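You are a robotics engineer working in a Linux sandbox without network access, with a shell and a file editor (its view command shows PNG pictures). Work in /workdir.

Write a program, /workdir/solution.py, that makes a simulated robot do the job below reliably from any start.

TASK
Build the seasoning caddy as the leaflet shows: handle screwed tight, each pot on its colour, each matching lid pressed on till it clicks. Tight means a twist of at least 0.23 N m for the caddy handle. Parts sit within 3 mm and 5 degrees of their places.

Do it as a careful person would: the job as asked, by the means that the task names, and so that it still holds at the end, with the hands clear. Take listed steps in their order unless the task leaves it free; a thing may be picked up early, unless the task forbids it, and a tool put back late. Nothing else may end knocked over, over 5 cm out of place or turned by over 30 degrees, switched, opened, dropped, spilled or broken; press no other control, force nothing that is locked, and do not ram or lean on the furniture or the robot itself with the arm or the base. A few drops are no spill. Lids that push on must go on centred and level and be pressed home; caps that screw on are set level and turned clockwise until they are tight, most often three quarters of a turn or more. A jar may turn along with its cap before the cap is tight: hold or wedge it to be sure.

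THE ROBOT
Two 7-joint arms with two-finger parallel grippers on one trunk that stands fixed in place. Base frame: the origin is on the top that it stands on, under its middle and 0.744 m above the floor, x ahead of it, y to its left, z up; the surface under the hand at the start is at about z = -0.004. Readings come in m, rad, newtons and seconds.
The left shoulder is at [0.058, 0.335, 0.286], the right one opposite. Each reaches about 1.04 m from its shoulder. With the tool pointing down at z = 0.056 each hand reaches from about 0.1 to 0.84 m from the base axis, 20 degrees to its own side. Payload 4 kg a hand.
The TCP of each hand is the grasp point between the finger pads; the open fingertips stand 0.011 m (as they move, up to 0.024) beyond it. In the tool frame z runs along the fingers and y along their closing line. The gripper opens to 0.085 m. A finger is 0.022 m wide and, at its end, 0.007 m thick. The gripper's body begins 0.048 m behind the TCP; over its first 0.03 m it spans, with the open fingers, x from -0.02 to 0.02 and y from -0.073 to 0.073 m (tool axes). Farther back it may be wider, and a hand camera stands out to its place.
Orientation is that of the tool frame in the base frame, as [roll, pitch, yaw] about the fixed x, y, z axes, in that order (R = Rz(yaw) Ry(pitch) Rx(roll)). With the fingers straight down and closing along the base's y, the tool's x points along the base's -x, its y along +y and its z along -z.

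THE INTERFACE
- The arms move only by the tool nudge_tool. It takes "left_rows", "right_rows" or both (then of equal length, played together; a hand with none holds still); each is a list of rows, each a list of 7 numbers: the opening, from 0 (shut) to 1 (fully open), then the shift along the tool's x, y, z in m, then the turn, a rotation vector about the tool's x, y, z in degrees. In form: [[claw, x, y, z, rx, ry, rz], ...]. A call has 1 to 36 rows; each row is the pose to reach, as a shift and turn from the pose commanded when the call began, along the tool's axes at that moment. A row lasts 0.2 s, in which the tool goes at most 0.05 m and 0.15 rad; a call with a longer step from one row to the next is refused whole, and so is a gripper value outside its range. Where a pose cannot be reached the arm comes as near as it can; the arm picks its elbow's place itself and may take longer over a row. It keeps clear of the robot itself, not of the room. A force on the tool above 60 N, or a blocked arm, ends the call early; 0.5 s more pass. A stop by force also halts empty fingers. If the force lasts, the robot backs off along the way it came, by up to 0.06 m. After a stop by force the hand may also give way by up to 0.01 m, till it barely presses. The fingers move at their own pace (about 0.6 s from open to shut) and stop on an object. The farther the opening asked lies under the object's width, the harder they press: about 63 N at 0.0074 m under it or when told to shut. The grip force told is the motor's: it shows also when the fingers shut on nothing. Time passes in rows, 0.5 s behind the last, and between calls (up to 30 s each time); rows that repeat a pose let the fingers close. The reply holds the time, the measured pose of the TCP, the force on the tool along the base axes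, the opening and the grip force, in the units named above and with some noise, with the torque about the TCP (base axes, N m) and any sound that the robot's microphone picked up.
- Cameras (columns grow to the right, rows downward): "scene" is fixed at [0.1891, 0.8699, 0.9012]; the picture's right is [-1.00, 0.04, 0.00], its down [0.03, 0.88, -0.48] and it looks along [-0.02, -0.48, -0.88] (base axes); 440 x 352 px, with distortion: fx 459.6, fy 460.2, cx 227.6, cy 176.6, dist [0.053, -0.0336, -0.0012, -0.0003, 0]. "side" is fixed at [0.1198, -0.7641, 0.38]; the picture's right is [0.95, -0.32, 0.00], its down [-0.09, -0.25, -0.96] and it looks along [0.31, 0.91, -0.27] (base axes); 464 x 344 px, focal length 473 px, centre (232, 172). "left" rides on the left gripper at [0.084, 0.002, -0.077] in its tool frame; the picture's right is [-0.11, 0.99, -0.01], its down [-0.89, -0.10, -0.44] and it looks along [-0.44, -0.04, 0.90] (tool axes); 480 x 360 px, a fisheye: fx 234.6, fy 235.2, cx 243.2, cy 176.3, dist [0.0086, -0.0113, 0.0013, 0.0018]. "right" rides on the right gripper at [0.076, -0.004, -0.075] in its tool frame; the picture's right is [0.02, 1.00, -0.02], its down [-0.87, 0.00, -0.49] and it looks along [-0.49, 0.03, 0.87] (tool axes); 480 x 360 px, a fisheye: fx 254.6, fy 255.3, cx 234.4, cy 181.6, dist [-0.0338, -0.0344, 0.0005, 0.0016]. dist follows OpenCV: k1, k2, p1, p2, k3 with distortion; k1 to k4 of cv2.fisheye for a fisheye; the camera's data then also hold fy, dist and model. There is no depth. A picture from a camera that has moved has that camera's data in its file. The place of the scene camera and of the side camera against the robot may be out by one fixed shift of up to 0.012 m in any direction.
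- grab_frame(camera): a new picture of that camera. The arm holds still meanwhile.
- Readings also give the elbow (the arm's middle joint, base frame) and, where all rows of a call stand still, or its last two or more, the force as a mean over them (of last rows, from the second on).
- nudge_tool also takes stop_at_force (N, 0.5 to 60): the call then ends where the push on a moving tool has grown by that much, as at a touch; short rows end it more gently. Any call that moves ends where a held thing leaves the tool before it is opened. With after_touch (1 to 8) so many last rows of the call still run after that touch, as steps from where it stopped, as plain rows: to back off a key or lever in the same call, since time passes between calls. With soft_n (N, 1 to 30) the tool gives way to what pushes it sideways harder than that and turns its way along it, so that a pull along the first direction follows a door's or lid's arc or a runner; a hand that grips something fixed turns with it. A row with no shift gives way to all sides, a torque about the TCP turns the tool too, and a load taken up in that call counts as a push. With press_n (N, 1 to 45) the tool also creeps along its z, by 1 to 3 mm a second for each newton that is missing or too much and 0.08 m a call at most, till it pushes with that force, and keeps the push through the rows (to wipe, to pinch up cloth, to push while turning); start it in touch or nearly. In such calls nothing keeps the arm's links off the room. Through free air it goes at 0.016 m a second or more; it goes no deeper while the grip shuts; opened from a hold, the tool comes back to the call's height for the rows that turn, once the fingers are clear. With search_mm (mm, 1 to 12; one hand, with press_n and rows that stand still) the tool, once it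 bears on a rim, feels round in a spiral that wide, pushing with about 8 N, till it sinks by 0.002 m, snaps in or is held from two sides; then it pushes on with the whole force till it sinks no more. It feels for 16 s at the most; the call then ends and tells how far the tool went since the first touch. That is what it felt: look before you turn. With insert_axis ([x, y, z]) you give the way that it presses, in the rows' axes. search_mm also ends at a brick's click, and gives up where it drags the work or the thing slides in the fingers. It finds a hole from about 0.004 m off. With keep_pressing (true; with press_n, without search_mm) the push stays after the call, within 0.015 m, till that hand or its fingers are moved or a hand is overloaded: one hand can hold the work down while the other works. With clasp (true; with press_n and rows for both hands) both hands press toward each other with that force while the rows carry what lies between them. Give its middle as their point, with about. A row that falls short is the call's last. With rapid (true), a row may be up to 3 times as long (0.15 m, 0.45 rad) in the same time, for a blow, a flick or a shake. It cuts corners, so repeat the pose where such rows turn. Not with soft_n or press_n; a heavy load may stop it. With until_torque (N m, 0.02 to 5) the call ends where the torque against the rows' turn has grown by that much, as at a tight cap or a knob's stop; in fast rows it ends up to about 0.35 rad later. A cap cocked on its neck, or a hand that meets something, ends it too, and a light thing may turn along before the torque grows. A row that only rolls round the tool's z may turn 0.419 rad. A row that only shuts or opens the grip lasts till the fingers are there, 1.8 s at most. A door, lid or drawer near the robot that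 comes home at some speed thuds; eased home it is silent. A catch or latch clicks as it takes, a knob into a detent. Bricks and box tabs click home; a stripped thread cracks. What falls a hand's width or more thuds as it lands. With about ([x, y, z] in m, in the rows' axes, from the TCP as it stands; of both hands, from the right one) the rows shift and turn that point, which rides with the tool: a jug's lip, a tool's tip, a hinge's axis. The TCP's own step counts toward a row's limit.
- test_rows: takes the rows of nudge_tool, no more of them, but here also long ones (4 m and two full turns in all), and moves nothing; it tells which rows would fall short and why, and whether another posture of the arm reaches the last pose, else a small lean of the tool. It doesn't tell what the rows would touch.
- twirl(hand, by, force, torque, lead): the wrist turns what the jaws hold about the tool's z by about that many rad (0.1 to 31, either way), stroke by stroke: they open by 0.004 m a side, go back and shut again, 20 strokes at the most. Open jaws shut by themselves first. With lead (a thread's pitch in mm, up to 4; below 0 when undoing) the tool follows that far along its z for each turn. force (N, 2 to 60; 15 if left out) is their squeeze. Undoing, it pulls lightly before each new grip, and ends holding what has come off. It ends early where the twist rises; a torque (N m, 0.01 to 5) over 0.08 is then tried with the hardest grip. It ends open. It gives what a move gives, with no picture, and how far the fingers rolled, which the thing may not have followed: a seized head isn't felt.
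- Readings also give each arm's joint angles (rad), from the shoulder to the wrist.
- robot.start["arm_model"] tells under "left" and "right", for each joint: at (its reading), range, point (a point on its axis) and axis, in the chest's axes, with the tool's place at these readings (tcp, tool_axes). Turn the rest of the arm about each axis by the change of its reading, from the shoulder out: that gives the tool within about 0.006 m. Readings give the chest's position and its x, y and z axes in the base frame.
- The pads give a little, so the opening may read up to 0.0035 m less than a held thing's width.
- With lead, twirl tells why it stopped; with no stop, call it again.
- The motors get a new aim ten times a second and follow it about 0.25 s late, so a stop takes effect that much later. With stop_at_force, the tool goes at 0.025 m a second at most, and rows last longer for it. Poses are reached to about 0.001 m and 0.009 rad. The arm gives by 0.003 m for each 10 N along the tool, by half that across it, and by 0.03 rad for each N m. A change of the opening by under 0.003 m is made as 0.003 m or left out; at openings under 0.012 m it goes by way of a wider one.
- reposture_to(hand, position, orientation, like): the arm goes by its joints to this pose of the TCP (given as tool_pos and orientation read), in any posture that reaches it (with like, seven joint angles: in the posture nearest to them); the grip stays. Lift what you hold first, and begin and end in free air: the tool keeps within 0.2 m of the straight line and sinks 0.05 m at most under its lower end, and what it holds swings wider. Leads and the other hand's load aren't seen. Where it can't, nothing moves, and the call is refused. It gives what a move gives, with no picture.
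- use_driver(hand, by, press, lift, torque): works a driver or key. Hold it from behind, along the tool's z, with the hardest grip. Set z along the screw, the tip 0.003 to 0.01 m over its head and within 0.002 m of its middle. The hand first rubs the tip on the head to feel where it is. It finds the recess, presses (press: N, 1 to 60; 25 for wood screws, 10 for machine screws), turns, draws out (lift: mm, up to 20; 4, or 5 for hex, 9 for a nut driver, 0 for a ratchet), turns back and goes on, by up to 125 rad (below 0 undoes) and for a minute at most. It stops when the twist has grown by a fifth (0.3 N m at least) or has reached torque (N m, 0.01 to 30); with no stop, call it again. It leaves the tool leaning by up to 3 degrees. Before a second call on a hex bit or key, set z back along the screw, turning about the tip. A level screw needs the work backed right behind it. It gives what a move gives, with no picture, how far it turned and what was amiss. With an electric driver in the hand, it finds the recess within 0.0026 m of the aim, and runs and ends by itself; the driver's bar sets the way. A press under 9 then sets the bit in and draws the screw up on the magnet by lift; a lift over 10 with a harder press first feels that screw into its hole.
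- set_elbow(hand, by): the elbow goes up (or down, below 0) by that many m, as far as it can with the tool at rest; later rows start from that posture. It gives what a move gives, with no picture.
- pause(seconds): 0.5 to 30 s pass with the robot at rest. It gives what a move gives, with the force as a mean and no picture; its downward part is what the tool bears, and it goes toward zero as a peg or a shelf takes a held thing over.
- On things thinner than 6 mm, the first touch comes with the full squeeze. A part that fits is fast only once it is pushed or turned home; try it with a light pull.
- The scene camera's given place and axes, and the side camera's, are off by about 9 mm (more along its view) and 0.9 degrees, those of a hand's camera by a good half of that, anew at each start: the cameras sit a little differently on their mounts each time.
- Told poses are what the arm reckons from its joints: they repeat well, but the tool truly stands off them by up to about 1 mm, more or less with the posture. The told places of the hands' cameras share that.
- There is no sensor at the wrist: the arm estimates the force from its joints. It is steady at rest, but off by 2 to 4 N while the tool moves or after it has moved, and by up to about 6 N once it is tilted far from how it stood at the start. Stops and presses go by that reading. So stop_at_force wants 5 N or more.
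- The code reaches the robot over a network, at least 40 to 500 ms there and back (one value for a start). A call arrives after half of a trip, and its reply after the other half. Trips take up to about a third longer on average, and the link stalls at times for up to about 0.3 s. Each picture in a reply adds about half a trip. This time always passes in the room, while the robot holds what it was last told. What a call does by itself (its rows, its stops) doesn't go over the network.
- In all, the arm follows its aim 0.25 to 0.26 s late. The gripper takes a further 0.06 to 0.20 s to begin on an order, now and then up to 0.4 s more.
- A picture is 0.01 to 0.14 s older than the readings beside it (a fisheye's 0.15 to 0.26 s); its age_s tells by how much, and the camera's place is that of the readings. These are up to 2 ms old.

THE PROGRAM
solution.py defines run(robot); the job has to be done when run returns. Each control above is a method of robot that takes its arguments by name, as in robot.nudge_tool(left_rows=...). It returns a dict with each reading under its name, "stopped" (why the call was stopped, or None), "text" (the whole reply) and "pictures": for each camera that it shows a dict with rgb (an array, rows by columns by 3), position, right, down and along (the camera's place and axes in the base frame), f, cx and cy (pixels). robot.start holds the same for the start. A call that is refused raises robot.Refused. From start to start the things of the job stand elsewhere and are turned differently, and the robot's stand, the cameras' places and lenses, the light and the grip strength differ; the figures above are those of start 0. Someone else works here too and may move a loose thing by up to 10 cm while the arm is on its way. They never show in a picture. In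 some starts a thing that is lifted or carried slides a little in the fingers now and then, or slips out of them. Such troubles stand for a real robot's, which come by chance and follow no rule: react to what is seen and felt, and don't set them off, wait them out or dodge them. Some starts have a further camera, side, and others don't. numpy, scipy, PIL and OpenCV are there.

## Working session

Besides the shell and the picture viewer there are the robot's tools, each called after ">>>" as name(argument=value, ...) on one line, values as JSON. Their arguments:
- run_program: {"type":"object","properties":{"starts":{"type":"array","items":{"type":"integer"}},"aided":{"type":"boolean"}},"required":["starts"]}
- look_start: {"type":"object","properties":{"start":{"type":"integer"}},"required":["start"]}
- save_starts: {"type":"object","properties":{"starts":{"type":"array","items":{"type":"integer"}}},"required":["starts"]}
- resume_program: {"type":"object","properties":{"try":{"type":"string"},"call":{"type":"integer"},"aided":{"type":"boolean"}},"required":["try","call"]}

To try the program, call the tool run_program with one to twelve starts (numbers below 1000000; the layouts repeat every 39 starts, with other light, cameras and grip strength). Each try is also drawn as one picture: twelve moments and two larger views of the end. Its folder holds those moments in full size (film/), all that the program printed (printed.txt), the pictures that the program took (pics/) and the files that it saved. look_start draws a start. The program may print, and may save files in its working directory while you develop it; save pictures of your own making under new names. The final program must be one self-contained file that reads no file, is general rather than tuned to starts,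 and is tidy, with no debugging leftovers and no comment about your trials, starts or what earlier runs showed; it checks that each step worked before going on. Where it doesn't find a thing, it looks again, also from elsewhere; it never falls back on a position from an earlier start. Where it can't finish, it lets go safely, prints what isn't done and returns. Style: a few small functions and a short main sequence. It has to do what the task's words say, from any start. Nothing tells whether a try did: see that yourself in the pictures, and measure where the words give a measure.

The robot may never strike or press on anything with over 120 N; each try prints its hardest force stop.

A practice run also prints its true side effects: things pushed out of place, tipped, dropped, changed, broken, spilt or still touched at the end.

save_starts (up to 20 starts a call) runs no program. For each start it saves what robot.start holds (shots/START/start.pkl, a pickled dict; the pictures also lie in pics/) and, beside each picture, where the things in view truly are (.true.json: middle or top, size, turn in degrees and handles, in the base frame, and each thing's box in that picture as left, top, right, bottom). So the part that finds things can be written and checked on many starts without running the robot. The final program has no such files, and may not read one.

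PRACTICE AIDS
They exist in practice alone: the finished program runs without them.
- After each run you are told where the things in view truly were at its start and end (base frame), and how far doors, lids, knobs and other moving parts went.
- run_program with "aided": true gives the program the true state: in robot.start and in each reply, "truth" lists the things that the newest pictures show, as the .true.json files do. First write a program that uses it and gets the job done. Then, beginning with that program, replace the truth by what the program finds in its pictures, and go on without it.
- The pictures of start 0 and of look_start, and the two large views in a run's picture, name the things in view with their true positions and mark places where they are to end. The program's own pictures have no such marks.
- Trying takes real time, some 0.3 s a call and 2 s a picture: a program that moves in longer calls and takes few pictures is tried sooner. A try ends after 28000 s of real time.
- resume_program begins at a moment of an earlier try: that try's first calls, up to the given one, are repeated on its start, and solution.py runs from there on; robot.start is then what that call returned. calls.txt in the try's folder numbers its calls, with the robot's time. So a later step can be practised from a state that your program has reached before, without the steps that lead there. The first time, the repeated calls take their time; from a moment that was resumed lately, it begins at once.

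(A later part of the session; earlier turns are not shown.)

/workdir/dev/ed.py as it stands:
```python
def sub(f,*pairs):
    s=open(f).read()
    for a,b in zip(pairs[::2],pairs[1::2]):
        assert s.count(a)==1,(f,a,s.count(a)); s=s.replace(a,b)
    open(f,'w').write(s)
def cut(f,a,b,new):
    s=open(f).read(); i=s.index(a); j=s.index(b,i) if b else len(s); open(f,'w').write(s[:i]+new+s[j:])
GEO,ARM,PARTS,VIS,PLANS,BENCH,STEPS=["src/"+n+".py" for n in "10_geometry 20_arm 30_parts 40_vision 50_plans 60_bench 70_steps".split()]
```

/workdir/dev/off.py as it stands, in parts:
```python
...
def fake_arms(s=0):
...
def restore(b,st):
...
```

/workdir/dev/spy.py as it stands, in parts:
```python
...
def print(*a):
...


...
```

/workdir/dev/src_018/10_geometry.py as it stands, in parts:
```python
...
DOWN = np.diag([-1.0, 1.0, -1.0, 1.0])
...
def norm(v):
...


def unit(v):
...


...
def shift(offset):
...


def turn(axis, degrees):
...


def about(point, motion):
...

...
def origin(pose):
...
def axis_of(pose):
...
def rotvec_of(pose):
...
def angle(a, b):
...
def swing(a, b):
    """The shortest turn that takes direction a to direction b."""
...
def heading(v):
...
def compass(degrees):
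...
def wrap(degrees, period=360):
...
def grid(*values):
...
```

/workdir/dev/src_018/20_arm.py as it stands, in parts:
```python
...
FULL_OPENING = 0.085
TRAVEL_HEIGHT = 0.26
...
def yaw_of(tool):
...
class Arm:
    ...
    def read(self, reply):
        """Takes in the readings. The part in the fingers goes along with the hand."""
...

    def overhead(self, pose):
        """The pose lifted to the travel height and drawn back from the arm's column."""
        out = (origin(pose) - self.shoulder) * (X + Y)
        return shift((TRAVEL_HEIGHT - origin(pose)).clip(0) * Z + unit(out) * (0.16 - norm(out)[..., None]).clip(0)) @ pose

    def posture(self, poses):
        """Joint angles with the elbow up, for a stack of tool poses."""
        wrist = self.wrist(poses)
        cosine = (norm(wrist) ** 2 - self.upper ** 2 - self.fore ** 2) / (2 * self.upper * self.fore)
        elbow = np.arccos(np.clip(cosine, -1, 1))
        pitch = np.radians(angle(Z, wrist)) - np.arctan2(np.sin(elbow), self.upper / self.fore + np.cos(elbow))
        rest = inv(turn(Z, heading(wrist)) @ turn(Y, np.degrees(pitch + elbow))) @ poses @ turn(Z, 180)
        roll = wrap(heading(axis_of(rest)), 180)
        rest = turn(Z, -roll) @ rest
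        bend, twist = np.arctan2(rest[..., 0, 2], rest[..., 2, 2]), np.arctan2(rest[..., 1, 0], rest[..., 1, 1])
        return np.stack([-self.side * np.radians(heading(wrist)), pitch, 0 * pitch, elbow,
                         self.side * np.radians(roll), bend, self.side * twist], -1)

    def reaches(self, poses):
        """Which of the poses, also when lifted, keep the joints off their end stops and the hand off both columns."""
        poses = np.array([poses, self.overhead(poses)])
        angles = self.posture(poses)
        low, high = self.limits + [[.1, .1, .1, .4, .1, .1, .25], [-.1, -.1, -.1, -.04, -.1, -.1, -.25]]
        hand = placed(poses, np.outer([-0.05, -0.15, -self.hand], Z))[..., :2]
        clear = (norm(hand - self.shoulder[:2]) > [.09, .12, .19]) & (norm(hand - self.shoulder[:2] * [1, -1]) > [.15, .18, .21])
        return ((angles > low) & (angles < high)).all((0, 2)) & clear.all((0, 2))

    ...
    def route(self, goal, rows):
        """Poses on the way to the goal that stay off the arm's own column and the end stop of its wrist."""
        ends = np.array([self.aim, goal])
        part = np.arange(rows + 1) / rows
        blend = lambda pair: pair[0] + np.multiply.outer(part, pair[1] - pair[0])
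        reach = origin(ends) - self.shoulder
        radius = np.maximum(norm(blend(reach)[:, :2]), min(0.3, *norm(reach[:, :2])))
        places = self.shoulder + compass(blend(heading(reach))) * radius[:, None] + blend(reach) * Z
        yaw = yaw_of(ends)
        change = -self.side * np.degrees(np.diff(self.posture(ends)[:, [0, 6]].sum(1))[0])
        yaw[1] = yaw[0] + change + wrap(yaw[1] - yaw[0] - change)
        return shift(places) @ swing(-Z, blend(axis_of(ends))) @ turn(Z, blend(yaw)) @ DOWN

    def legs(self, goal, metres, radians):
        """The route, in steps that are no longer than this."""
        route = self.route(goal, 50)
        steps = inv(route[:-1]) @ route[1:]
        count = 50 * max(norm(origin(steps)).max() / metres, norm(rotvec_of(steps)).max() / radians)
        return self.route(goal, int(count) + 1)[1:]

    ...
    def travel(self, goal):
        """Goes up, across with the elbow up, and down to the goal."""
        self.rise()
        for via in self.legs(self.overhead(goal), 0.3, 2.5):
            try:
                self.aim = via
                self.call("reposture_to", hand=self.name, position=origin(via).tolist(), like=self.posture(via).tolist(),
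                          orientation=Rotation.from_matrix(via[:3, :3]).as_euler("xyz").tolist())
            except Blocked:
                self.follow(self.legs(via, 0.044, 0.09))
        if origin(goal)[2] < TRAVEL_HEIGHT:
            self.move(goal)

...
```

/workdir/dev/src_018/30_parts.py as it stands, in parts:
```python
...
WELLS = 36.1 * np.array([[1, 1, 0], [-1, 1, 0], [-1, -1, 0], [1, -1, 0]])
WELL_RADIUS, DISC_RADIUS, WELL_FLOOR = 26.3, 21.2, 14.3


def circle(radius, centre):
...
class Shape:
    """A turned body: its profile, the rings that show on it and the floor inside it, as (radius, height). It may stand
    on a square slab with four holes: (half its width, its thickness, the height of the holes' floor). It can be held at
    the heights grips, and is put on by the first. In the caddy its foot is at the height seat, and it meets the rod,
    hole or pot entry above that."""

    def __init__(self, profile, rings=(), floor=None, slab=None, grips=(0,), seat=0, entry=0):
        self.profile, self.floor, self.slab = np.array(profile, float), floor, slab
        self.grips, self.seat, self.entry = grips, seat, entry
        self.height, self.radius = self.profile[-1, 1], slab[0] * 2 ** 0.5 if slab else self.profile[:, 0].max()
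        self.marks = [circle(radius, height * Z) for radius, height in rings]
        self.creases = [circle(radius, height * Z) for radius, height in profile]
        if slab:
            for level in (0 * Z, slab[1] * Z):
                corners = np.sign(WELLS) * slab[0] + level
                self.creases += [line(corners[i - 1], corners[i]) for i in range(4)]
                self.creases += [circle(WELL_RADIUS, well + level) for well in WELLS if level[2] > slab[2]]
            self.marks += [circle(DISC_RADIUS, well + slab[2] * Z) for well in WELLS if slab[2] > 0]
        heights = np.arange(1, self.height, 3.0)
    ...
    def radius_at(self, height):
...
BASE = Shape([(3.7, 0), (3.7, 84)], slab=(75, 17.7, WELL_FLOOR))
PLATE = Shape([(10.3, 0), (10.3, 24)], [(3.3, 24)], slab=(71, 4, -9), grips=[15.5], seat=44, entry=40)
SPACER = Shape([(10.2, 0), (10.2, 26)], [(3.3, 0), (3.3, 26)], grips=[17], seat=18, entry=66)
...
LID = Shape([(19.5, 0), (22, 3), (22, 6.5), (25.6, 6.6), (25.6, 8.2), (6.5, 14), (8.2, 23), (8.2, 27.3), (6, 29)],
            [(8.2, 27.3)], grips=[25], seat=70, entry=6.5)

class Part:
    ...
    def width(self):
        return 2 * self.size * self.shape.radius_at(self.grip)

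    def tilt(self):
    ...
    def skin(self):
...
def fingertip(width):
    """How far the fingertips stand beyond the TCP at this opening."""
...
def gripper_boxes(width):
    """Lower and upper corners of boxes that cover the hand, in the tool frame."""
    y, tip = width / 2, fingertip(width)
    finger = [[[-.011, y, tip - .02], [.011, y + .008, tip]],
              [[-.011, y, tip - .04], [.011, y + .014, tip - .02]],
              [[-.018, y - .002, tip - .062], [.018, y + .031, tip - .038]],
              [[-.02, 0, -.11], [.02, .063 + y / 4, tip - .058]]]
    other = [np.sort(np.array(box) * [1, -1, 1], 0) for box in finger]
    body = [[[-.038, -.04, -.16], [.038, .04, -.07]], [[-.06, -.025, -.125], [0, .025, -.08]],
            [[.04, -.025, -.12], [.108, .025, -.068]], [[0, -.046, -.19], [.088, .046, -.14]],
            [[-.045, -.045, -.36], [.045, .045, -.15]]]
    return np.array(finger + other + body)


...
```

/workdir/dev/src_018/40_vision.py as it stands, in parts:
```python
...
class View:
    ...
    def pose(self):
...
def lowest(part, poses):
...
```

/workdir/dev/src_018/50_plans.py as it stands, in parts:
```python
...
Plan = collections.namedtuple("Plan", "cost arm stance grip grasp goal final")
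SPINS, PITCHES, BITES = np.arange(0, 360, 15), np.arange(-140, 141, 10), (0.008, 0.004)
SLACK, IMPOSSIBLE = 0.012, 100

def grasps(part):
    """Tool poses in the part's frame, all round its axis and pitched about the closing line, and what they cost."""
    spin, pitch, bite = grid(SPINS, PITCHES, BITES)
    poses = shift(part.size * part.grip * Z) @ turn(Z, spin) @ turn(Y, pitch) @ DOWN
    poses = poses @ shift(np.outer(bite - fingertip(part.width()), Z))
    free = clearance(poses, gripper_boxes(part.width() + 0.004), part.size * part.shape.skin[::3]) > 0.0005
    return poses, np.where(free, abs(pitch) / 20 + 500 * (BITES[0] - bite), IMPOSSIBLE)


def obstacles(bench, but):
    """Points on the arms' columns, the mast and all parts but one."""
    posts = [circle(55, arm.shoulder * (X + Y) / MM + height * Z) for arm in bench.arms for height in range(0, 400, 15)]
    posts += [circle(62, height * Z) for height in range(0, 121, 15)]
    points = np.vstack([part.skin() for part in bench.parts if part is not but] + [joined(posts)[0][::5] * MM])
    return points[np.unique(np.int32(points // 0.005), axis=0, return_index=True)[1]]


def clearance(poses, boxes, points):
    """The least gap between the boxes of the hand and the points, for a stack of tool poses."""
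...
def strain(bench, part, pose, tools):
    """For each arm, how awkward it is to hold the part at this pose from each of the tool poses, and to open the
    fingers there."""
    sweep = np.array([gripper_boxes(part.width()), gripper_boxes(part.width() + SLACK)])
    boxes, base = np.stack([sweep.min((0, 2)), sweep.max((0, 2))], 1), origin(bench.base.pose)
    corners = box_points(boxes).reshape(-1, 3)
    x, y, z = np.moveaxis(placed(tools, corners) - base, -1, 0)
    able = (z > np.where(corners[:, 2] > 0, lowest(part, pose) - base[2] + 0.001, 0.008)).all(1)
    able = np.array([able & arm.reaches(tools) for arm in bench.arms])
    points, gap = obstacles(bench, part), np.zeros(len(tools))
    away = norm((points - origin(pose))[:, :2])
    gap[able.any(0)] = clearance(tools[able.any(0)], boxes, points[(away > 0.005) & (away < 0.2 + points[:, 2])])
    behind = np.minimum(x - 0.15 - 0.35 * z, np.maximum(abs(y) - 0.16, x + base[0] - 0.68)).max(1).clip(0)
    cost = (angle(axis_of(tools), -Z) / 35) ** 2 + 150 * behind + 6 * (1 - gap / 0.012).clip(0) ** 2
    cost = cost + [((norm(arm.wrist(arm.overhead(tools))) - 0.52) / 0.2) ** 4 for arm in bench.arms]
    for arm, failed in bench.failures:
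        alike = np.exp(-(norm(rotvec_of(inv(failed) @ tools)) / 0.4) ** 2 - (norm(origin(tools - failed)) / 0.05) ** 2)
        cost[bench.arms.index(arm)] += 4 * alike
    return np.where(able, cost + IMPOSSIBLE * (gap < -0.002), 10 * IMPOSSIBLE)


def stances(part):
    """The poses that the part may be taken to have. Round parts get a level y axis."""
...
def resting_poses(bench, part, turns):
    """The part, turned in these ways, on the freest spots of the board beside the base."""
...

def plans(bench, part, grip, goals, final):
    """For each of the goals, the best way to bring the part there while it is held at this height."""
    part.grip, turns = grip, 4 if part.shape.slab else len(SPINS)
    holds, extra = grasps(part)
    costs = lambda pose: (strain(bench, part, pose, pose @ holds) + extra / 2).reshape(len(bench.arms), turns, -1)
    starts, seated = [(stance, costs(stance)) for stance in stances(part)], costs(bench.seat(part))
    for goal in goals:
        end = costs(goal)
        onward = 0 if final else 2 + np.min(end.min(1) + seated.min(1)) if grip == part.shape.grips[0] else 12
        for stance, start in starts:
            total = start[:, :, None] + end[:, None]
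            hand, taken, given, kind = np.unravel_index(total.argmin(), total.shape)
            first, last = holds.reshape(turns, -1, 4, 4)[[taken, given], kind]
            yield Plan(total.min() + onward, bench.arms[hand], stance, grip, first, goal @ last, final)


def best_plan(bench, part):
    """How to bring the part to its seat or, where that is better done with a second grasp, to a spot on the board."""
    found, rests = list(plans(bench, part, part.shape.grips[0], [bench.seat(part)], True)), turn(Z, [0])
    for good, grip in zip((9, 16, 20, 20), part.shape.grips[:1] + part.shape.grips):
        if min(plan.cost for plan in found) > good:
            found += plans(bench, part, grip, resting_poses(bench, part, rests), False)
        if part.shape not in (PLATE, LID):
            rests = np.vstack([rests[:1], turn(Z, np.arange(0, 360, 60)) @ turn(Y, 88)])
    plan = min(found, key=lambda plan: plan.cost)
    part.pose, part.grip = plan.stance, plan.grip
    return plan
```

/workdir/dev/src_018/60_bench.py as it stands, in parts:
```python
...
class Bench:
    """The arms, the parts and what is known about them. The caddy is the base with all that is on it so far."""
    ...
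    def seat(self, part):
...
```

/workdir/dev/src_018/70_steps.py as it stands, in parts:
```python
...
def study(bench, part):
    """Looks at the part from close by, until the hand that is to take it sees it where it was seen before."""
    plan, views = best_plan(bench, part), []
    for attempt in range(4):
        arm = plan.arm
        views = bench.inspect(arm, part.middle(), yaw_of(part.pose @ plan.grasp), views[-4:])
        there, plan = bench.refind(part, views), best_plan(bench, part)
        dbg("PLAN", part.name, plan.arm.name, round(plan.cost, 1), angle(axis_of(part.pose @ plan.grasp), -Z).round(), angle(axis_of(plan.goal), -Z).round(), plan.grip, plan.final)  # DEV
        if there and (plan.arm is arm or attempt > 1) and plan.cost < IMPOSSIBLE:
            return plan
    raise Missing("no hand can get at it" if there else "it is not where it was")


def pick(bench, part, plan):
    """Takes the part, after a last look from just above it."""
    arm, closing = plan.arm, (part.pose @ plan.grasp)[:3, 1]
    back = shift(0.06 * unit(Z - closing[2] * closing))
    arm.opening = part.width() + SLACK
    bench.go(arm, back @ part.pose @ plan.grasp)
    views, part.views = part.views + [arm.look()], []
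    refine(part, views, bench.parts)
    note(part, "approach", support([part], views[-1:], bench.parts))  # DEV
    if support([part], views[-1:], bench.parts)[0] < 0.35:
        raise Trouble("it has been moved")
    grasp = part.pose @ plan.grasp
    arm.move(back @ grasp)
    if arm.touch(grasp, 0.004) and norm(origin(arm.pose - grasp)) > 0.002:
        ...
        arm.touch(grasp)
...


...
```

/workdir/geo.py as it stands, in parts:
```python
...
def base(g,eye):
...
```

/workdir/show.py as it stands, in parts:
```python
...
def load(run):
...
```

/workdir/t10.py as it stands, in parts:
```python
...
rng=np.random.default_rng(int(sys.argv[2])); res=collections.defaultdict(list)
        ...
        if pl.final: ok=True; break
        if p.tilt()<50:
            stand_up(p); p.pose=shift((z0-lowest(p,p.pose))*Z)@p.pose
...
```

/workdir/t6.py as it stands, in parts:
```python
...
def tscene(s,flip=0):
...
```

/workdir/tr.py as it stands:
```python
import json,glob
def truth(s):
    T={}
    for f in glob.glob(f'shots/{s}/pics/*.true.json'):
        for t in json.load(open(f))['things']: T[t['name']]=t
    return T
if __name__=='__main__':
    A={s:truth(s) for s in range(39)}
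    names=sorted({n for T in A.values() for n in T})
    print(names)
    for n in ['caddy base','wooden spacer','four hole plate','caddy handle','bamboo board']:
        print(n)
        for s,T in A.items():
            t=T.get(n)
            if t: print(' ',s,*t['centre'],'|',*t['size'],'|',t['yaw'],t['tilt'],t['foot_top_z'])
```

```bash
cd /workdir && python3 - <<'E'
exec(open('dev/ed.py').read())
sub(ARM,'''        """Which of the poses, also when lifted, keep the joints off their end stops and the hand off both columns."""''',
'''        """Which poses, also when lifted, keep the wrist bent down, the joints off their stops and the hand off both columns."""''',
'''        low, high = self.limits + [[.1, .1, .1, .4, .1, .1, .25], [-.1, -.1, -.1, -.04, -.1, -.1, -.25]]
''','''        low, high = self.limits + [[.1, .1, .1, .4, .1, .1, .25], [-.1, -.1, -.1, -.04, -.1, -.1, -.25]]
        low[4:6], high[4] = (-1.4, 0.2), 1.4
''',
'''        yaw = yaw_of(ends)
        change = -self.side * np.degrees(np.diff(self.posture(ends)[:, [0, 6]].sum(1))[0])
        yaw[1] = yaw[0] + change + wrap(yaw[1] - yaw[0] - change)
        return shift(places) @ swing(-Z, blend(axis_of(ends))) @ turn(Z, blend(yaw)) @ DOWN
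''','''        poses = shift(places) @ swing(-Z, blend(axis_of(ends))) @ DOWN
        return poses @ turn(Z, self.side * np.degrees(blend(self.posture(ends)) - self.posture(poses))[:, 6])
''',
'''        count = 50 * max(norm(origin(steps)).max() / metres, norm(rotvec_of(steps)).max() / radians)''',
'''        count = 50 * max(norm(origin(steps) / metres).max(), norm(rotvec_of(steps) / radians).max())''',
'''self.legs(self.overhead(goal), 0.3, 2.5)''','''self.legs(self.overhead(goal), 0.3, (0.7, 0.7, 2.5))''')
sub(PARTS,'''    on a square slab with four holes: (half its width, its thickness, the height of the holes' floor). It can be held at
    the heights grips, and is put on by the first. In the caddy its foot is at the height seat, and it meets the rod,
    hole or pot entry above that."""

    def __init__(self, profile, rings=(), floor=None, slab=None, grips=(0,), seat=0, entry=0):
        self.profile, self.floor, self.slab = np.array(profile, float), floor, slab
        self.grips, self.seat, self.entry = grips, seat, entry
        self.height, self.radius = self.profile[-1, 1], slab[0] * 2 ** 0.5 if slab else self.profile[:, 0].max()
''','''    on a square slab with four holes: (half its width, its thickness, the height of the holes' floor). It can be held by
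    its ends or at the heights grips, and is put on by the first of these. It may be set down upright or tilted by lying.
    In the caddy its foot is at the height seat, and it meets the rod, hole or pot entry above that."""

    def __init__(self, profile, rings=(), floor=None, slab=None, grips=(0,), lying=88, seat=0, entry=0):
        self.profile, self.floor, self.slab = np.array(profile, float), floor, slab
        self.lying, self.seat, self.entry = lying, seat, entry
        self.height, self.radius = self.profile[-1, 1], slab[0] * 2 ** 0.5 if slab else self.profile[:, 0].max()
        self.grips = [Grip(height, 2 * self.radius_at(height), False) for height in grips]
        self.grips += [Grip(self.height / 2, self.height, True)] * (lying > 80)
''','''WELL_RADIUS, DISC_RADIUS, WELL_FLOOR = 26.3, 21.2, 14.3
''','''WELL_RADIUS, DISC_RADIUS, WELL_FLOOR = 26.3, 21.2, 14.3
Grip = collections.namedtuple("Grip", "height width endwise")
''','grips=[15.5], seat','grips=[15.5], lying=0, seat','grips=[25], seat','grips=[25, 7.4], lying=35, seat',
'return 2 * self.size * self.shape.radius_at(self.grip)','return self.size * self.grip.width',
'''    y, tip = width / 2, fingertip(width)''','''    y, tip = min(width, FULL_OPENING) / 2, fingertip(min(width, FULL_OPENING))''')
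cut(PLANS,'def grasps','def obstacles','''def grasps(part):
    """Tool poses in the part's frame, all round its axis and leaning in various ways, and what they cost."""
    if part.grip.endwise:
        spin, side, aside, bite = grid(SPINS, (-90, 90), (-0.005, 0, 0.005), BITES)
        leans, costs = turn(X, side) @ shift(np.outer(aside, X)), 4 + 200 * abs(aside)
    else:
        spin, pitch, bite = grid(SPINS, PITCHES, BITES)
        leans, costs = turn(Y, pitch), abs(pitch) / 20
    poses = shift(part.size * part.grip.height * Z) @ turn(Z, spin) @ leans @ DOWN
    poses = poses @ shift(np.outer(bite - fingertip(part.width()), Z))
    free = clearance(poses, gripper_boxes(part.width() + 0.004), part.size * part.shape.skin[::3]) > 0.0005
    return poses, np.where(free, costs + 500 * (BITES[0] - bite), IMPOSSIBLE)


''')
cut(PLANS,'def best_plan',None,'''def best_plan(bench, part):
    """How to bring the part to its seat or, where that is better done with a second grasp, to a spot on the board."""
    main, upright = part.shape.grips[0], turn(Z, [0])
    anyhow = np.vstack([upright, turn(Z, np.arange(0, 360, 60)) @ turn(Y, part.shape.lying)])
    found = list(plans(bench, part, main, [bench.seat(part)], True))
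    for good, grip, turns in [(9, main, upright)] + [(13 if grip is main else 20, grip, anyhow) for grip in part.shape.grips]:
        if min(plan.cost for plan in found) > good:
            found += plans(bench, part, grip, resting_poses(bench, part, turns), False)
    plan = min(found, key=lambda plan: plan.cost)
    part.pose, part.grip = plan.stance, plan.grip
    return plan
''')
sub(STEPS,'part.grip * Z','part.grip.height * Z','arm.opening = part.width() + SLACK\n','arm.opening = min(part.width() + SLACK, FULL_OPENING)\n','plan.grip, plan.final','plan.grip.height, plan.final')
E
cat > t11.py <<'E'
exec(open('dev/off.py').read())
A=fake_arms(); rng=np.random.default_rng(0)
def rp(a):
    while True:
        p=shift(np.array([rng.uniform(.1,.55),a.side*rng.uniform(-.3,.7),rng.uniform(.03,.15)]))@turn(compass(rng.uniform(0,360)),rng.uniform(0,75))@turn(Z,rng.uniform(0,360))@DOWN
        if a.reaches(p[None])[0]: return a.overhead(p)
o=[]
for i in range(400):
    a=A['left' if i%2 else 'right']; a.aim=rp(a); g=rp(a); r=a.route(g,50); q=a.posture(r)
    o.append([abs(r[0]-a.aim).max(),abs(r[-1]-g).max(),q[:,5].min(),q[:,5].max(),abs(q[:,4]).max(),abs(q[:,6]).max(),q[:,3].max(),abs(np.diff(q,axis=0)).max(),len(a.legs(g,.3,(.7,.7,2.5)))])
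print(np.percentile(o,[0,2,50,98,100],axis=0))
E
python3 t11.py; (timeout 550 python3 t10.py 60 1 > o0.txt &) ; timeout 550 python3 t10.py 60 2 > o1.txt; sleep 15; grep -h -E "BAD|\{" o0.txt o1.txt; grep -h -E "g[0-9]" o0.txt o1.txt| head -50
```

```text
[[ 0.    0.   -0.82  0.99  0.03  0.17  0.93  0.01  1.  ]
 [ 0.    0.    0.37  1.13  0.08  0.49  1.29  0.01  1.  ]
 [ 0.    0.    1.14  1.57  0.51  1.94  1.95  0.05  3.  ]
 [ 0.    0.    1.7   1.92  1.2   2.78  2.56  0.5  12.06]
 [ 0.    0.    1.91  1.96  1.55  2.8   2.82  3.08 63.  ]]
BAD 37 yellow pot lid 128 [ 0.31 -0.12] near65  r40/55:168g1 3s
BAD 29 green pot lid 128 [0.3  0.25] near13  l40/55:163g1 3s
BAD 34 yellow pot lid 128 [ 0.21 -0.14] near89  r40/55:132g1 4s
BAD 37 yellow pot lid 128 [ 0.35 -0.08] near100  l28/66:157 3s
BAD 23 green pot lid 128 [ 0.39 -0.09] near65  l40/55:152g1 3s
BAD 3 green pot lid 128 [ 0.28 -0.04] near193  l128/0:1000 3s
BAD 13 yellow pot lid 128 [0.44 0.19] near20  l40/55:150g1 3s
BAD 0 green pot lid 128 [0.33 0.23] near1  l60/35:146g1 4s
BAD 15 caddy handle 84 [ 0.16 -0.33] near38  l84/0:1000 5s
BAD 38 yellow pot lid 128 [ 0.2  -0.37] near21  r128/0:1000 3s
{('pot', 180): '8/8', ('lid', 128): '5/14', ('handle', 84): '19/20', ('spacer', 90): '5/5', ('pot', 90): '12/12', ('handle', 180): '1/1'}
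BAD 34 green pot lid 128 [0.25 0.16] near8  l40/55:151g1 4s
BAD 3 green pot lid 128 [0.28 0.13] near100  l40/55:167g1 3s
BAD 18 yellow pot lid 128 [0.25 0.41] near5  l40/55:158g1 3s
BAD 24 green pot lid 128 [0.39 0.22] near15  l40/55:146g1 3s
BAD 37 green pot lid 128 [ 0.25 -0.42] near18  r128/0:1000 4s
BAD 26 green pot lid 128 [0.57 0.28] near123  r38/55:147g1 4s
BAD 18 wooden spacer 90 [0.23 0.06] near78  l0/2:16g1 l2/2:16g1 l2/2:16g1 l2/2:16g1 3s
BAD 18 wooden spacer 90 [0.34 0.18] near9  l0/2:17g1 l2/2:16g1 l2/2:16g1 l2/2:16g1 3s
BAD 36 green pot lid 128 [0.39 0.14] near79  l40/55:169g1 3s
BAD 31 wooden spacer 90 [0.25 0.05] near3  r0/2:129g1 1s
BAD 13 green pot lid 128 [0.54 0.1 ] near74  l28/66:123 3s
BAD 36 green pot lid 128 [0.34 0.17] near32  l128/0:1000 3s
BAD 14 yellow pot lid 128 [0.47 0.58] near164  l138/10:1002 3s
BAD 23 green pot lid 128 [ 0.52 -0.25] near134  r128/0:1000 3s
BAD 27 yellow pot lid 128 [0.29 0.1 ] near58  l40/55:165g1 3s
BAD 35 caddy handle 84 [ 0.12 -0.4 ] near28  r84/0:1000 4s
{('handle', 84): '6/7', ('pot', 180): '6/6', ('spacer', 90): '7/10', ('pot', 90): '12/12', ('lid', 128): '10/22', ('handle', 180): '3/3'}
ok  18 green seasoning pot 180 [0.46 0.15] near29  r50/42:22g2 r38/50:7 4s
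BAD 37 yellow pot lid 128 [ 0.31 -0.12] near65  r40/55:168g1 3s
ok  17 yellow seasoning pot 180 [ 0.36 -0.  ] near37  r50/42:22g2 r23/70:11 l0/0:1 5s
BAD 29 green pot lid 128 [0.3  0.25] near13  l40/55:163g1 3s
BAD 34 yellow pot lid 128 [ 0.21 -0.14] near89  r40/55:132g1 4s
ok  29 caddy handle 84 [0.18 0.16] near8  r15/8:21g1 l28/60:7 4s
ok  15 yellow seasoning pot 180 [ 0.4  -0.01] near82  r60/32:22g2 r23/70:11 l0/0:1 5s
ok  36 green seasoning pot 180 [0.25 0.41] near31  l40/52:23g2 l40/50:9 l0/0:1 4s
BAD 23 green pot lid 128 [ 0.39 -0.09] near65  l40/55:152g1 3s
ok  35 caddy handle 84 [ 0.2  -0.37] near21  r31/2:20g3 r8/80:9 5s
ok  29 yellow seasoning pot 180 [0.49 0.12] near55  l50/42:22g2 r8/8:14 r48/40:8 8s
BAD 13 yellow pot lid 128 [0.44 0.19] near20  l40/55:150g1 3s
ok  22 green seasoning pot 90 [0.38 0.4 ] near16  l18/12:20g1 l59/30:8 3s
ok  14 yellow seasoning pot 180 [0.2  0.66] near68  l50/42:22g1 l28/60:11 6s
ok  7 caddy handle 180 [ 0.24 -0.47] near107  r60/32:22g2 r28/60:7 5s
BAD 0 green pot lid 128 [0.33 0.23] near1  l60/35:146g1 4s
ok  31 yellow seasoning pot 180 [0.38 0.37] near17  l50/42:22g2 r8/8:17 l38/50:9 r0/0:1 8s
ok  31 green pot lid 128 [0.21 0.32] near30  l38/55:24g1 r0/0:0 4s
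ok  14 yellow pot lid 128 [0.43 0.45] near72  l40/55:23g1 l10/10:2 3s
ok  25 yellow seasoning pot 180 [ 0.39 -0.18] near64  r50/42:22g2 r50/40:7 5s
ok  11 yellow seasoning pot 180 [ 0.37 -0.04] near75  l50/42:22g2 l38/50:10 l10/10:2 5s
BAD 34 green pot lid 128 [0.25 0.16] near8  l40/55:151g1 4s
ok  29 caddy handle 180 [0.09 0.17] near64  r60/32:22g1 l38/50:6 5s
ok  31 yellow seasoning pot 180 [0.33 0.25] near27  l50/42:22g2 r8/8:17 l38/50:9 r0/0:1 7s
BAD 3 green pot lid 128 [0.28 0.13] near100  l40/55:167g1 3s
BAD 18 yellow pot lid 128 [0.25 0.41] near5  l40/55:158g1 3s
ok  5 caddy handle 180 [ 0.19 -0.08] near85  l70/22:22g2 r28/60:7 4s
ok  21 yellow pot lid 128 [ 0.45 -0.13] near35  l40/55:30g1 l0/0:0 3s
ok  32 green pot lid 128 [ 0.23 -0.57] near176  r38/55:20g1 r0/0:0 3s
ok  27 yellow pot lid 128 [0.37 0.09] near54  l40/55:30g1 l0/0:0 3s
ok  2 yellow pot lid 128 [ 0.33 -0.09] near68  r38/55:20g1 r0/0:0 3s
BAD 24 green pot lid 128 [0.39 0.22] near15  l40/55:146g1 3s
ok  25 green seasoning pot 180 [ 0.34 -0.02] near28  r50/42:22g1 r50/40:6 5s
BAD 26 green pot lid 128 [0.57 0.28] near123  r38/55:147g1 4s
BAD 18 wooden spacer 90 [0.23 0.06] near78  l0/2:16g1 l2/2:16g1 l2/2:16g1 l2/2:16g1 3s
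ok  30 green seasoning pot 180 [ 0.35 -0.01] near47  r50/42:22g2 r17/8:13 r59/30:6 7s
BAD 18 wooden spacer 90 [0.34 0.18] near9  l0/2:17g1 l2/2:16g1 l2/2:16g1 l2/2:16g1 3s
BAD 36 green pot lid 128 [0.39 0.14] near79  l40/55:169g1 3s
ok  5 green pot lid 128 [0.54 0.1 ] near142  l38/55:24g1 r0/0:0 4s
ok  36 yellow pot lid 128 [0.49 0.52] near158  l58/35:31g1 l0/0:1 3s
BAD 31 wooden spacer 90 [0.25 0.05] near3  r0/2:129g1 1s
ok  1 green seasoning pot 180 [0.39 0.33] near8  l50/42:22g2 l38/50:9 l0/0:1 5s
ok  2 caddy handle 84 [ 0.22 -0.3 ] near25  l16/12:24g1 l38/50:6 5s
BAD 27 yellow pot lid 128 [0.29 0.1 ] near58  l40/55:165g1 3s
ok  6 wooden spacer 90 [0.35 0.2 ] near25  l0/2:16g1 r28/60:18 4s
ok  24 green seasoning pot 180 [0.41 0.39] near25  l50/42:22g2 l31/60:11 5s
ok  35 caddy handle 180 [ 0.08 -0.47] near74  r50/42:22g2 r28/60:7 4s
ok  38 wooden spacer 90 [ 0.23 -0.41] near1  r15/2:25g1 r2/2:14 r38/50:8 3s
```

```bash
cd /workdir && python3 - <<'E'
exec(open('dev/ed.py').read())
cut(ARM,'    def overhead','    def posture','''    def overhead(self, pose):
        """The pose lifted to the travel height, made more upright on the way, and drawn back from the arm's column."""
        out, lift = (origin(pose) - self.shoulder) * (X + Y), (TRAVEL_HEIGHT - origin(pose)).clip(0) * Z
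        upright = about(origin(pose), swing(axis_of(pose), axis_of(pose) - 5 * lift))
        return shift(lift + unit(out) * (0.2 - norm(out)[..., None]).clip(0)) @ upright @ pose

''')
sub(ARM,'''        places = self.shoulder + compass(blend(heading(reach))) * radius[:, None] + blend(reach) * Z
        poses = shift(places) @ swing(-Z, blend(axis_of(ends))) @ DOWN
''','''        leans = swing(-Z, blend(axis_of(turn(Z, -heading(reach)) @ ends))) @ DOWN
        poses = shift(self.shoulder) @ turn(Z, blend(heading(reach))) @ shift(np.outer(radius, X) + blend(reach) * Z) @ leans
''')
sub(PARTS,'lying=35','lying=58','(lying > 80)','(not slab)')
cut(PLANS,'def plans',None,'''def hold_costs(bench, part, poses):
    """The part's grasps by spin and kind, and for each of its poses what they cost, by arm, spin and kind."""
    (holds, extra), spins = grasps(part), 4 if part.shape.slab else len(SPINS)
    costs = np.array([strain(bench, part, pose, pose @ holds) + extra / 2 for pose in poses])
    return holds.reshape(spins, -1, 4, 4), costs.reshape(len(poses), len(bench.arms), spins, -1)


def plans(bench, part, grip, goals, final=False):
    """For each of the goals, the best way to bring the part there by this grip. The way on to its seat counts too."""
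    part.grip, starts = part.shape.grips[0], stances(part)
    least = hold_costs(bench, part, [bench.seat(part), *goals])[1].min(2)
    onward = 0 * least[1:, 0, 0] if final else 2 + (least[0] + least[1:]).min((1, 2)).clip(0, 30)
    part.grip = grip
    holds, costs = hold_costs(bench, part, [*goals, *starts])
    for (stance, start), (goal, end, rest) in itertools.product(zip(starts, costs[len(goals):]), zip(goals, costs, onward)):
        total = start[:, :, None] + end[:, None]
        hand, taken, given, kind = np.unravel_index(total.argmin(), total.shape)
        yield Plan(total.min() + rest, bench.arms[hand], stance, grip, holds[taken, kind], goal @ holds[given, kind], final)


def best_plan(bench, part):
    """How to bring the part to its seat or, where that is better done with a second grasp, to a spot on the board."""
    main, upright = part.shape.grips[0], turn(Z, [0])
    anyhow = np.vstack([upright, turn(Z, np.arange(0, 360, 60)) @ turn(Y, part.shape.lying)])
    found = list(plans(bench, part, main, [bench.seat(part)], final=True))
    for good, grip, turns in [(9, main, upright)] + [(14 if grip is main else 22, grip, anyhow) for grip in part.shape.grips]:
        if min(plan.cost for plan in found) > good:
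            found += plans(bench, part, grip, resting_poses(bench, part, turns))
    plan = min(found, key=lambda plan: plan.cost)
    part.pose, part.grip = plan.stance, plan.grip
    return plan
''')
sub('t10.py','p.tilt()<50','p.tilt()<65')
E
python3 t11.py; (timeout 560 python3 t10.py 60 1 > o0.txt &) ; timeout 560 python3 t10.py 60 2 > o1.txt; sleep 15; grep -h -E "BAD|\{" o0.txt o1.txt; grep -h -E "lid|spacer" o0.txt o1.txt| head -50
```

```text
[[0.   0.   0.79 0.98 0.02 0.17 1.   0.01 1.  ]
 [0.   0.   0.92 1.11 0.04 0.5  1.31 0.01 1.  ]
 [0.   0.   1.17 1.47 0.3  1.93 1.91 0.04 2.  ]
 [0.   0.   1.52 1.79 0.74 2.75 2.23 0.1  5.  ]
 [0.   0.   1.63 1.84 0.82 2.8  2.34 0.14 6.  ]]
BAD 0 green pot lid 128 [0.33 0.23] near1  l18/52:136g1 9s
BAD 15 caddy handle 84 [ 0.16 -0.33] near38  l84/0:1000 10s
BAD 38 yellow pot lid 128 [ 0.2  -0.37] near21  r128/0:1000 9s
{('pot', 180): '8/8', ('lid', 128): '12/14', ('handle', 84): '19/20', ('spacer', 90): '5/5', ('pot', 90): '12/12', ('handle', 180): '1/1'}
BAD 34 green pot lid 128 [0.25 0.16] near8  r22/54:130g1 11s
BAD 37 green pot lid 128 [ 0.25 -0.42] near18  r128/0:1000 11s
BAD 31 wooden spacer 90 [0.25 0.05] near3  r20/70:133 3s
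BAD 2 caddy handle 84 [ 0.22 -0.3 ] near25  r26/22:128g1 10s
BAD 35 caddy handle 84 [ 0.12 -0.4 ] near28  r84/0:1000 9s
{('handle', 84): '5/7', ('pot', 180): '6/6', ('spacer', 90): '9/10', ('pot', 90): '12/12', ('lid', 128): '20/22', ('handle', 180): '3/3'}
ok  37 yellow pot lid 128 [ 0.31 -0.12] near65  r31/42:16g1 r10/10:1 7s
ok  33 yellow pot lid 128 [ 0.36 -0.12] near27  r28/44:15 l0/0:0 4s
ok  29 green pot lid 128 [0.3  0.25] near13  l15/64:20g1 l0/0:0 7s
ok  34 yellow pot lid 128 [ 0.21 -0.14] near89  l28/51:15 l0/0:0 5s
ok  13 yellow pot lid 128 [0.48 0.17] near9  l28/42:14 l0/0:0 4s
ok  10 wooden spacer 90 [0.3  0.15] near17  l30/60:15 2s
ok  37 yellow pot lid 128 [ 0.35 -0.08] near100  l28/44:14 l10/10:1 4s
ok  20 green pot lid 128 [ 0.41 -0.02] near70  r31/44:15g1 l0/0:0 8s
ok  34 wooden spacer 90 [ 0.21 -0.09] near46  r30/60:9 1s
ok  38 wooden spacer 90 [ 0.3 -0.4] near20  r30/60:13 1s
ok  37 wooden spacer 90 [ 0.16 -0.44] near59  r30/60:12 1s
ok  23 green pot lid 128 [ 0.39 -0.09] near65  l40/32:14g1 r0/0:0 7s
ok  3 green pot lid 128 [ 0.28 -0.04] near193  l28/42:12g1 l0/0:0 6s
ok  13 yellow pot lid 128 [0.44 0.19] near20  l15/62:18g1 l0/0:0 6s
ok  11 wooden spacer 90 [ 0.22 -0.24] near24  r20/70:17 2s
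BAD 0 green pot lid 128 [0.33 0.23] near1  l18/52:136g1 9s
ok  31 green pot lid 128 [0.21 0.32] near30  l28/42:13g1 r0/0:0 6s
ok  14 yellow pot lid 128 [0.43 0.45] near72  l18/52:15g1 l10/10:2 6s
BAD 38 yellow pot lid 128 [ 0.2  -0.37] near21  r128/0:1000 9s
{('pot', 180): '8/8', ('lid', 128): '12/14', ('handle', 84): '19/20', ('spacer', 90): '5/5', ('pot', 90): '12/12', ('handle', 180): '1/1'}
ok  27 wooden spacer 90 [0.27 0.14] near20  l30/60:12 l0/0:0 1s
BAD 34 green pot lid 128 [0.25 0.16] near8  r22/54:130g1 11s
ok  3 green pot lid 128 [0.28 0.13] near100  l31/42:12g1 l0/0:0 6s
ok  18 yellow pot lid 128 [0.25 0.41] near5  l15/62:24g1 l0/0:0 9s
ok  21 yellow pot lid 128 [ 0.45 -0.13] near35  l28/42:13g1 l0/0:0 6s
ok  32 green pot lid 128 [ 0.23 -0.57] near176  r38/32:12g1 r0/0:0 5s
ok  27 yellow pot lid 128 [0.37 0.09] near54  l22/52:14g1 l0/0:0 6s
ok  28 wooden spacer 90 [ 0.22 -0.18] near9  r20/70:15 2s
ok  2 yellow pot lid 128 [ 0.33 -0.09] near68  r38/32:12g1 r0/0:0 6s
ok  24 green pot lid 128 [0.39 0.22] near15  l15/62:20g1 r0/0:0 7s
BAD 37 green pot lid 128 [ 0.25 -0.42] near18  r128/0:1000 11s
ok  22 green pot lid 128 [0.25 0.4 ] near55  l28/42:14 l0/0:0 5s
ok  7 green pot lid 128 [ 0.45 -0.21] near15  r28/42:21 r0/0:0 4s
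ok  14 wooden spacer 90 [0.22 0.23] near15  r15/2:25g1 l28/60:12 5s
ok  26 green pot lid 128 [0.57 0.28] near123  l22/52:13g1 l0/0:0 8s
ok  18 wooden spacer 90 [0.23 0.06] near78  l30/60:12 l0/0:0 1s
ok  18 wooden spacer 90 [0.34 0.18] near9  l20/70:22 1s
ok  36 green pot lid 128 [0.39 0.14] near79  r28/42:13g1 l0/0:0 6s
ok  5 green pot lid 128 [0.54 0.1 ] near142  l38/32:11g1 l0/0:0 7s
ok  36 yellow pot lid 128 [0.49 0.52] near158  l48/22:22g1 l0/0:1 6s
ok  16 wooden spacer 90 [ 0.23 -0.09] near8  r20/70:15 3s
BAD 31 wooden spacer 90 [0.25 0.05] near3  r20/70:133 3s
ok  9 yellow pot lid 128 [0.32 0.2 ] near13  l28/42:14 l0/0:0 3s
ok  13 green pot lid 128 [0.54 0.1 ] near74  l28/42:14 l0/0:0 4s
ok  33 green pot lid 128 [ 0.19 -0.59] near210  r28/44:15 r0/0:1 4s
ok  36 green pot lid 128 [0.34 0.17] near32  l22/52:15g1 l0/0:0 6s
ok  14 yellow pot lid 128 [0.47 0.58] near164  l18/52:21g1 l10/10:2 6s
ok  12 wooden spacer 90 [0.12 0.25] near29  l30/60:19 l0/0:0 2s
ok  23 green pot lid 128 [ 0.52 -0.25] near134  r28/42:12g1 r0/0:0 7s
ok  27 yellow pot lid 128 [0.29 0.1 ] near58  r8/62:18g1 l0/0:0 6s
```

```bash
cd /workdir && python3 - <<'E'
exec(open('dev/ed.py').read())
sub(PARTS,'lying=88,','lying=(88,),','lying=0,','lying=(),','lying=58','lying=(58, 130)','or tilted by lying.','or at the tilts lying.')
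sub(PLANS,'''np.vstack([upright, turn(Z, np.arange(0, 360, 60)) @ turn(Y, part.shape.lying)])''','''np.vstack([upright] + [turn(Z, np.arange(0, 360, 60)) @ turn(Y, tilt) for tilt in part.shape.lying])''',
'np.arange(-140, 141, 10)','np.arange(-180, 180, 10)')
E
cat > t12.py <<'E'
"lying handle near the right column: which headings can be picked"
exec(open('t6.py').read().split("if __name__")[0])
b=tscene(23); p=b.parts[3]; b.parts=b.parts[:4]
for q in b.parts[1:3]: q.pose=b.seat(q)
z0=origin(b.base.pose)[2]-.011; a=b.arms[1]
for r in (.075,.1,.13):
  for az in (-40,0,40):
    o=[]
    for h in range(0,360,30):
        p.pose=shift(a.shoulder*(X+Y)+r*compass(az))@turn(Z,h+az)@turn(Y,84)@shift(-p.size*p.shape.height/2*Z); p.pose=shift((z0-lowest(p,p.pose))*Z)@p.pose
        if norm((p.skin()-a.shoulder)[:,:2]).min()<.05: o.append('  --  '); continue
        c=[]
        for g in p.shape.grips:
            p.grip=g; c.append(hold_costs(b,p,[p.pose])[1].min())
        o.append(f'{min(c):4.0f}g{np.argmin(c)}')
    print(r,az,*o)
E
python3 t12.py
```

```text
0.075 -40   --     --   1000g0 1000g0 1000g0   --     --     --   1000g0 1000g0 1000g0   --  
0.075 0   --     --   1000g0 1000g0 1000g0   --     --     --   1000g0 1000g0 1000g0   --  
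0.075 40   --     --   1000g0 1000g0 1000g0   --     --     --   1000g0 1000g0 1000g0   --  
0.1 -40    2g0    2g0    3g0 1000g0    5g1    5g2    5g2    5g2    5g1 1000g0    2g0    2g0
0.1 0    3g0  119g0  144g0 1000g0    5g1    7g2    5g0  127g2  142g1 1000g0    2g0    5g0
0.1 40  113g0    3g0    2g0 1000g0  129g1  136g2  125g2    5g2    5g1 1000g0  116g0  118g0
0.13 -40    2g0    2g0    2g0 1000g0    4g0    4g0    4g0    4g0    4g0 1000g0    2g0    2g0
0.13 0   54g1    5g0    8g0 1000g0    5g2    7g2    6g0   11g1  122g2 1000g0    2g0    5g0
0.13 40   10g0    8g0    2g0 1000g0  124g2    9g1  115g2    9g0    5g2 1000g0  115g0    3g0
```

```bash
cd /workdir && python3 - <<'E'
exec(open('dev/ed.py').read())
sub(PLANS,'np.where(corners[:, 2] > 0,','np.where(corners[:, 2] > -0.012,')
E
python3 t12.py
```

```text
0.075 -40   --     --   1000g0 1000g0 1000g0   --     --     --   1000g0 1000g0 1000g0   --  
0.075 0   --     --   1000g0 1000g0 1000g0   --     --     --   1000g0 1000g0 1000g0   --  
0.075 40   --     --   1000g0 1000g0 1000g0   --     --     --   1000g0 1000g0 1000g0   --  
0.1 -40    2g0    2g0    3g0    4g3    4g3    5g2    5g2    5g2    4g3    4g3    2g0    2g0
0.1 0    3g0  119g0  144g0    5g3    5g1    7g2    5g0  127g2  113g3    6g3    2g0    5g0
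0.1 40  113g0    3g0    2g0  142g3    5g3  136g2  125g2    5g2    5g1  131g3  116g0  118g0
0.13 -40    2g0    2g0    2g0    4g3    4g0    4g0    4g0    4g0    4g0    4g3    2g0    2g0
0.13 0   54g1    5g0    8g0    7g3    5g2    7g2    6g0   10g3  122g2   11g3    2g0    5g0
0.13 40   10g0    8g0    2g0  142g3  119g3    9g3  115g2    9g0    5g2  142g3    9g3    3g0
```

```bash
cd /workdir && cat > t13.py <<'E'
exec(open('dev/off.py').read())
for run,s,idx in (('18_23',23,[42,44,46,48,74,78,110]),('18_14',14,[51,53,55,81])):
    L=load(run); b=Bench(types.SimpleNamespace(start=pickle.load(open(f'shots/{s}/start.pkl','rb')))); b.P={p.name:p for p in b.parts}; p=b.P['handle']
    for i in idx:
        if 'states' not in L[i]: continue
        restore(b,L[i]['states'][-1][2]); c=[]; p.pose=stances(p)[0]
        for g in p.shape.grips:
            p.grip=g; c.append(hold_costs(b,p,[p.pose])[1].min())
        pl=best_plan(b,p); print(run,i,np.round(c),f"{pl.arm.name[0]}{angle(axis_of(p.pose@pl.grasp),-Z):.0f}/{angle(axis_of(pl.goal),-Z):.0f}:{pl.cost:.0f}",pl.grip,pl.final, heading(axis_of(p.pose)).round(),p.size)
E
python3 t13.py; python3 - <<'E'
import sys; sys.path.insert(0,'/workdir')
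from tr import truth
for s in (0,39,21,60): 
    T=truth(s); print(s,[(k[:14],v['centre'],v['tilt']) for k,v in T.items() if 'handle' in k or 'red' in k or 'base' in k])
E
```

```text
18_23 42 [1000. 1002. 1001. 1002.] r85/0:1000 Grip(height=62.7, width=np.float64(30.8), endwise=False) True 100.0 0.0009175073817680319
18_23 44 [1000. 1002. 1001. 1002.] r85/0:1000 Grip(height=62.7, width=np.float64(30.8), endwise=False) True 99.0 0.0009175073817680319
18_23 46 [1000. 1002. 1001. 1002.] r85/0:1000 Grip(height=62.7, width=np.float64(30.8), endwise=False) True 99.0 0.0009175073817680319
18_23 48 [1000. 1002. 1001. 1002.] r85/0:1000 Grip(height=62.7, width=np.float64(30.8), endwise=False) True 99.0 0.0009175073817680319
18_23 74 [1000. 1002. 1001. 1002.] r85/0:1000 Grip(height=62.7, width=np.float64(30.8), endwise=False) True 99.0 0.0009175073817680319
18_23 78 [1000. 1002. 1001. 1002.] r85/0:1000 Grip(height=62.7, width=np.float64(30.8), endwise=False) True 100.0 0.0009175073817680319
18_23 110 [1000. 1002. 1001. 1002.] r85/0:1000 Grip(height=62.7, width=np.float64(30.8), endwise=False) True 100.0 0.0009175073817680319
18_14 51 [115. 113. 113.   5.] l7/2:16 Grip(height=np.float64(36.8), width=np.float64(73.6), endwise=True) False -174.0 0.0009458387203207805
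18_14 53 [115. 112. 113.   5.] l6/2:16 Grip(height=np.float64(36.8), width=np.float64(73.6), endwise=True) False -174.0 0.0009458387203207805
18_14 55 [115. 112. 112.   5.] l6/2:16 Grip(height=np.float64(36.8), width=np.float64(73.6), endwise=True) False -174.0 0.0009458387203207805
18_14 81 [115. 112. 113.   5.] l6/2:16 Grip(height=np.float64(36.8), width=np.float64(73.6), endwise=True) False -174.0 0.0009458387203207805
0 [('caddy base', [0.268, 0.321, 0.05], 0), ('red seasoning ', [0.144, 0.549, 0.035], 23), ('caddy handle', [0.19, 0.142, 0.015], 96), ('red pot lid', [0.138, 0.062, 0.011], 0)]
39 [('caddy base', [0.268, 0.321, 0.05], 0), ('red seasoning ', [0.122, 0.548, 0.028], 0), ('caddy handle', [0.191, 0.141, 0.015], 96), ('red pot lid', [0.138, 0.062, 0.011], 0)]
21 [('caddy base', [0.319, -0.157, 0.041], 0), ('red seasoning ', [0.167, 0.047, 0.014], 90), ('caddy handle', [0.201, -0.405, 0.004], 84), ('red pot lid', [0.269, -0.481, 0.015], 0)]
60 [('caddy base', [0.319, -0.157, 0.041], 0), ('red seasoning ', [0.17, 0.047, 0.014], 90), ('caddy handle', [0.201, -0.407, 0.004], 84), ('red pot lid', [0.269, -0.481, 0.015], 0)]
```

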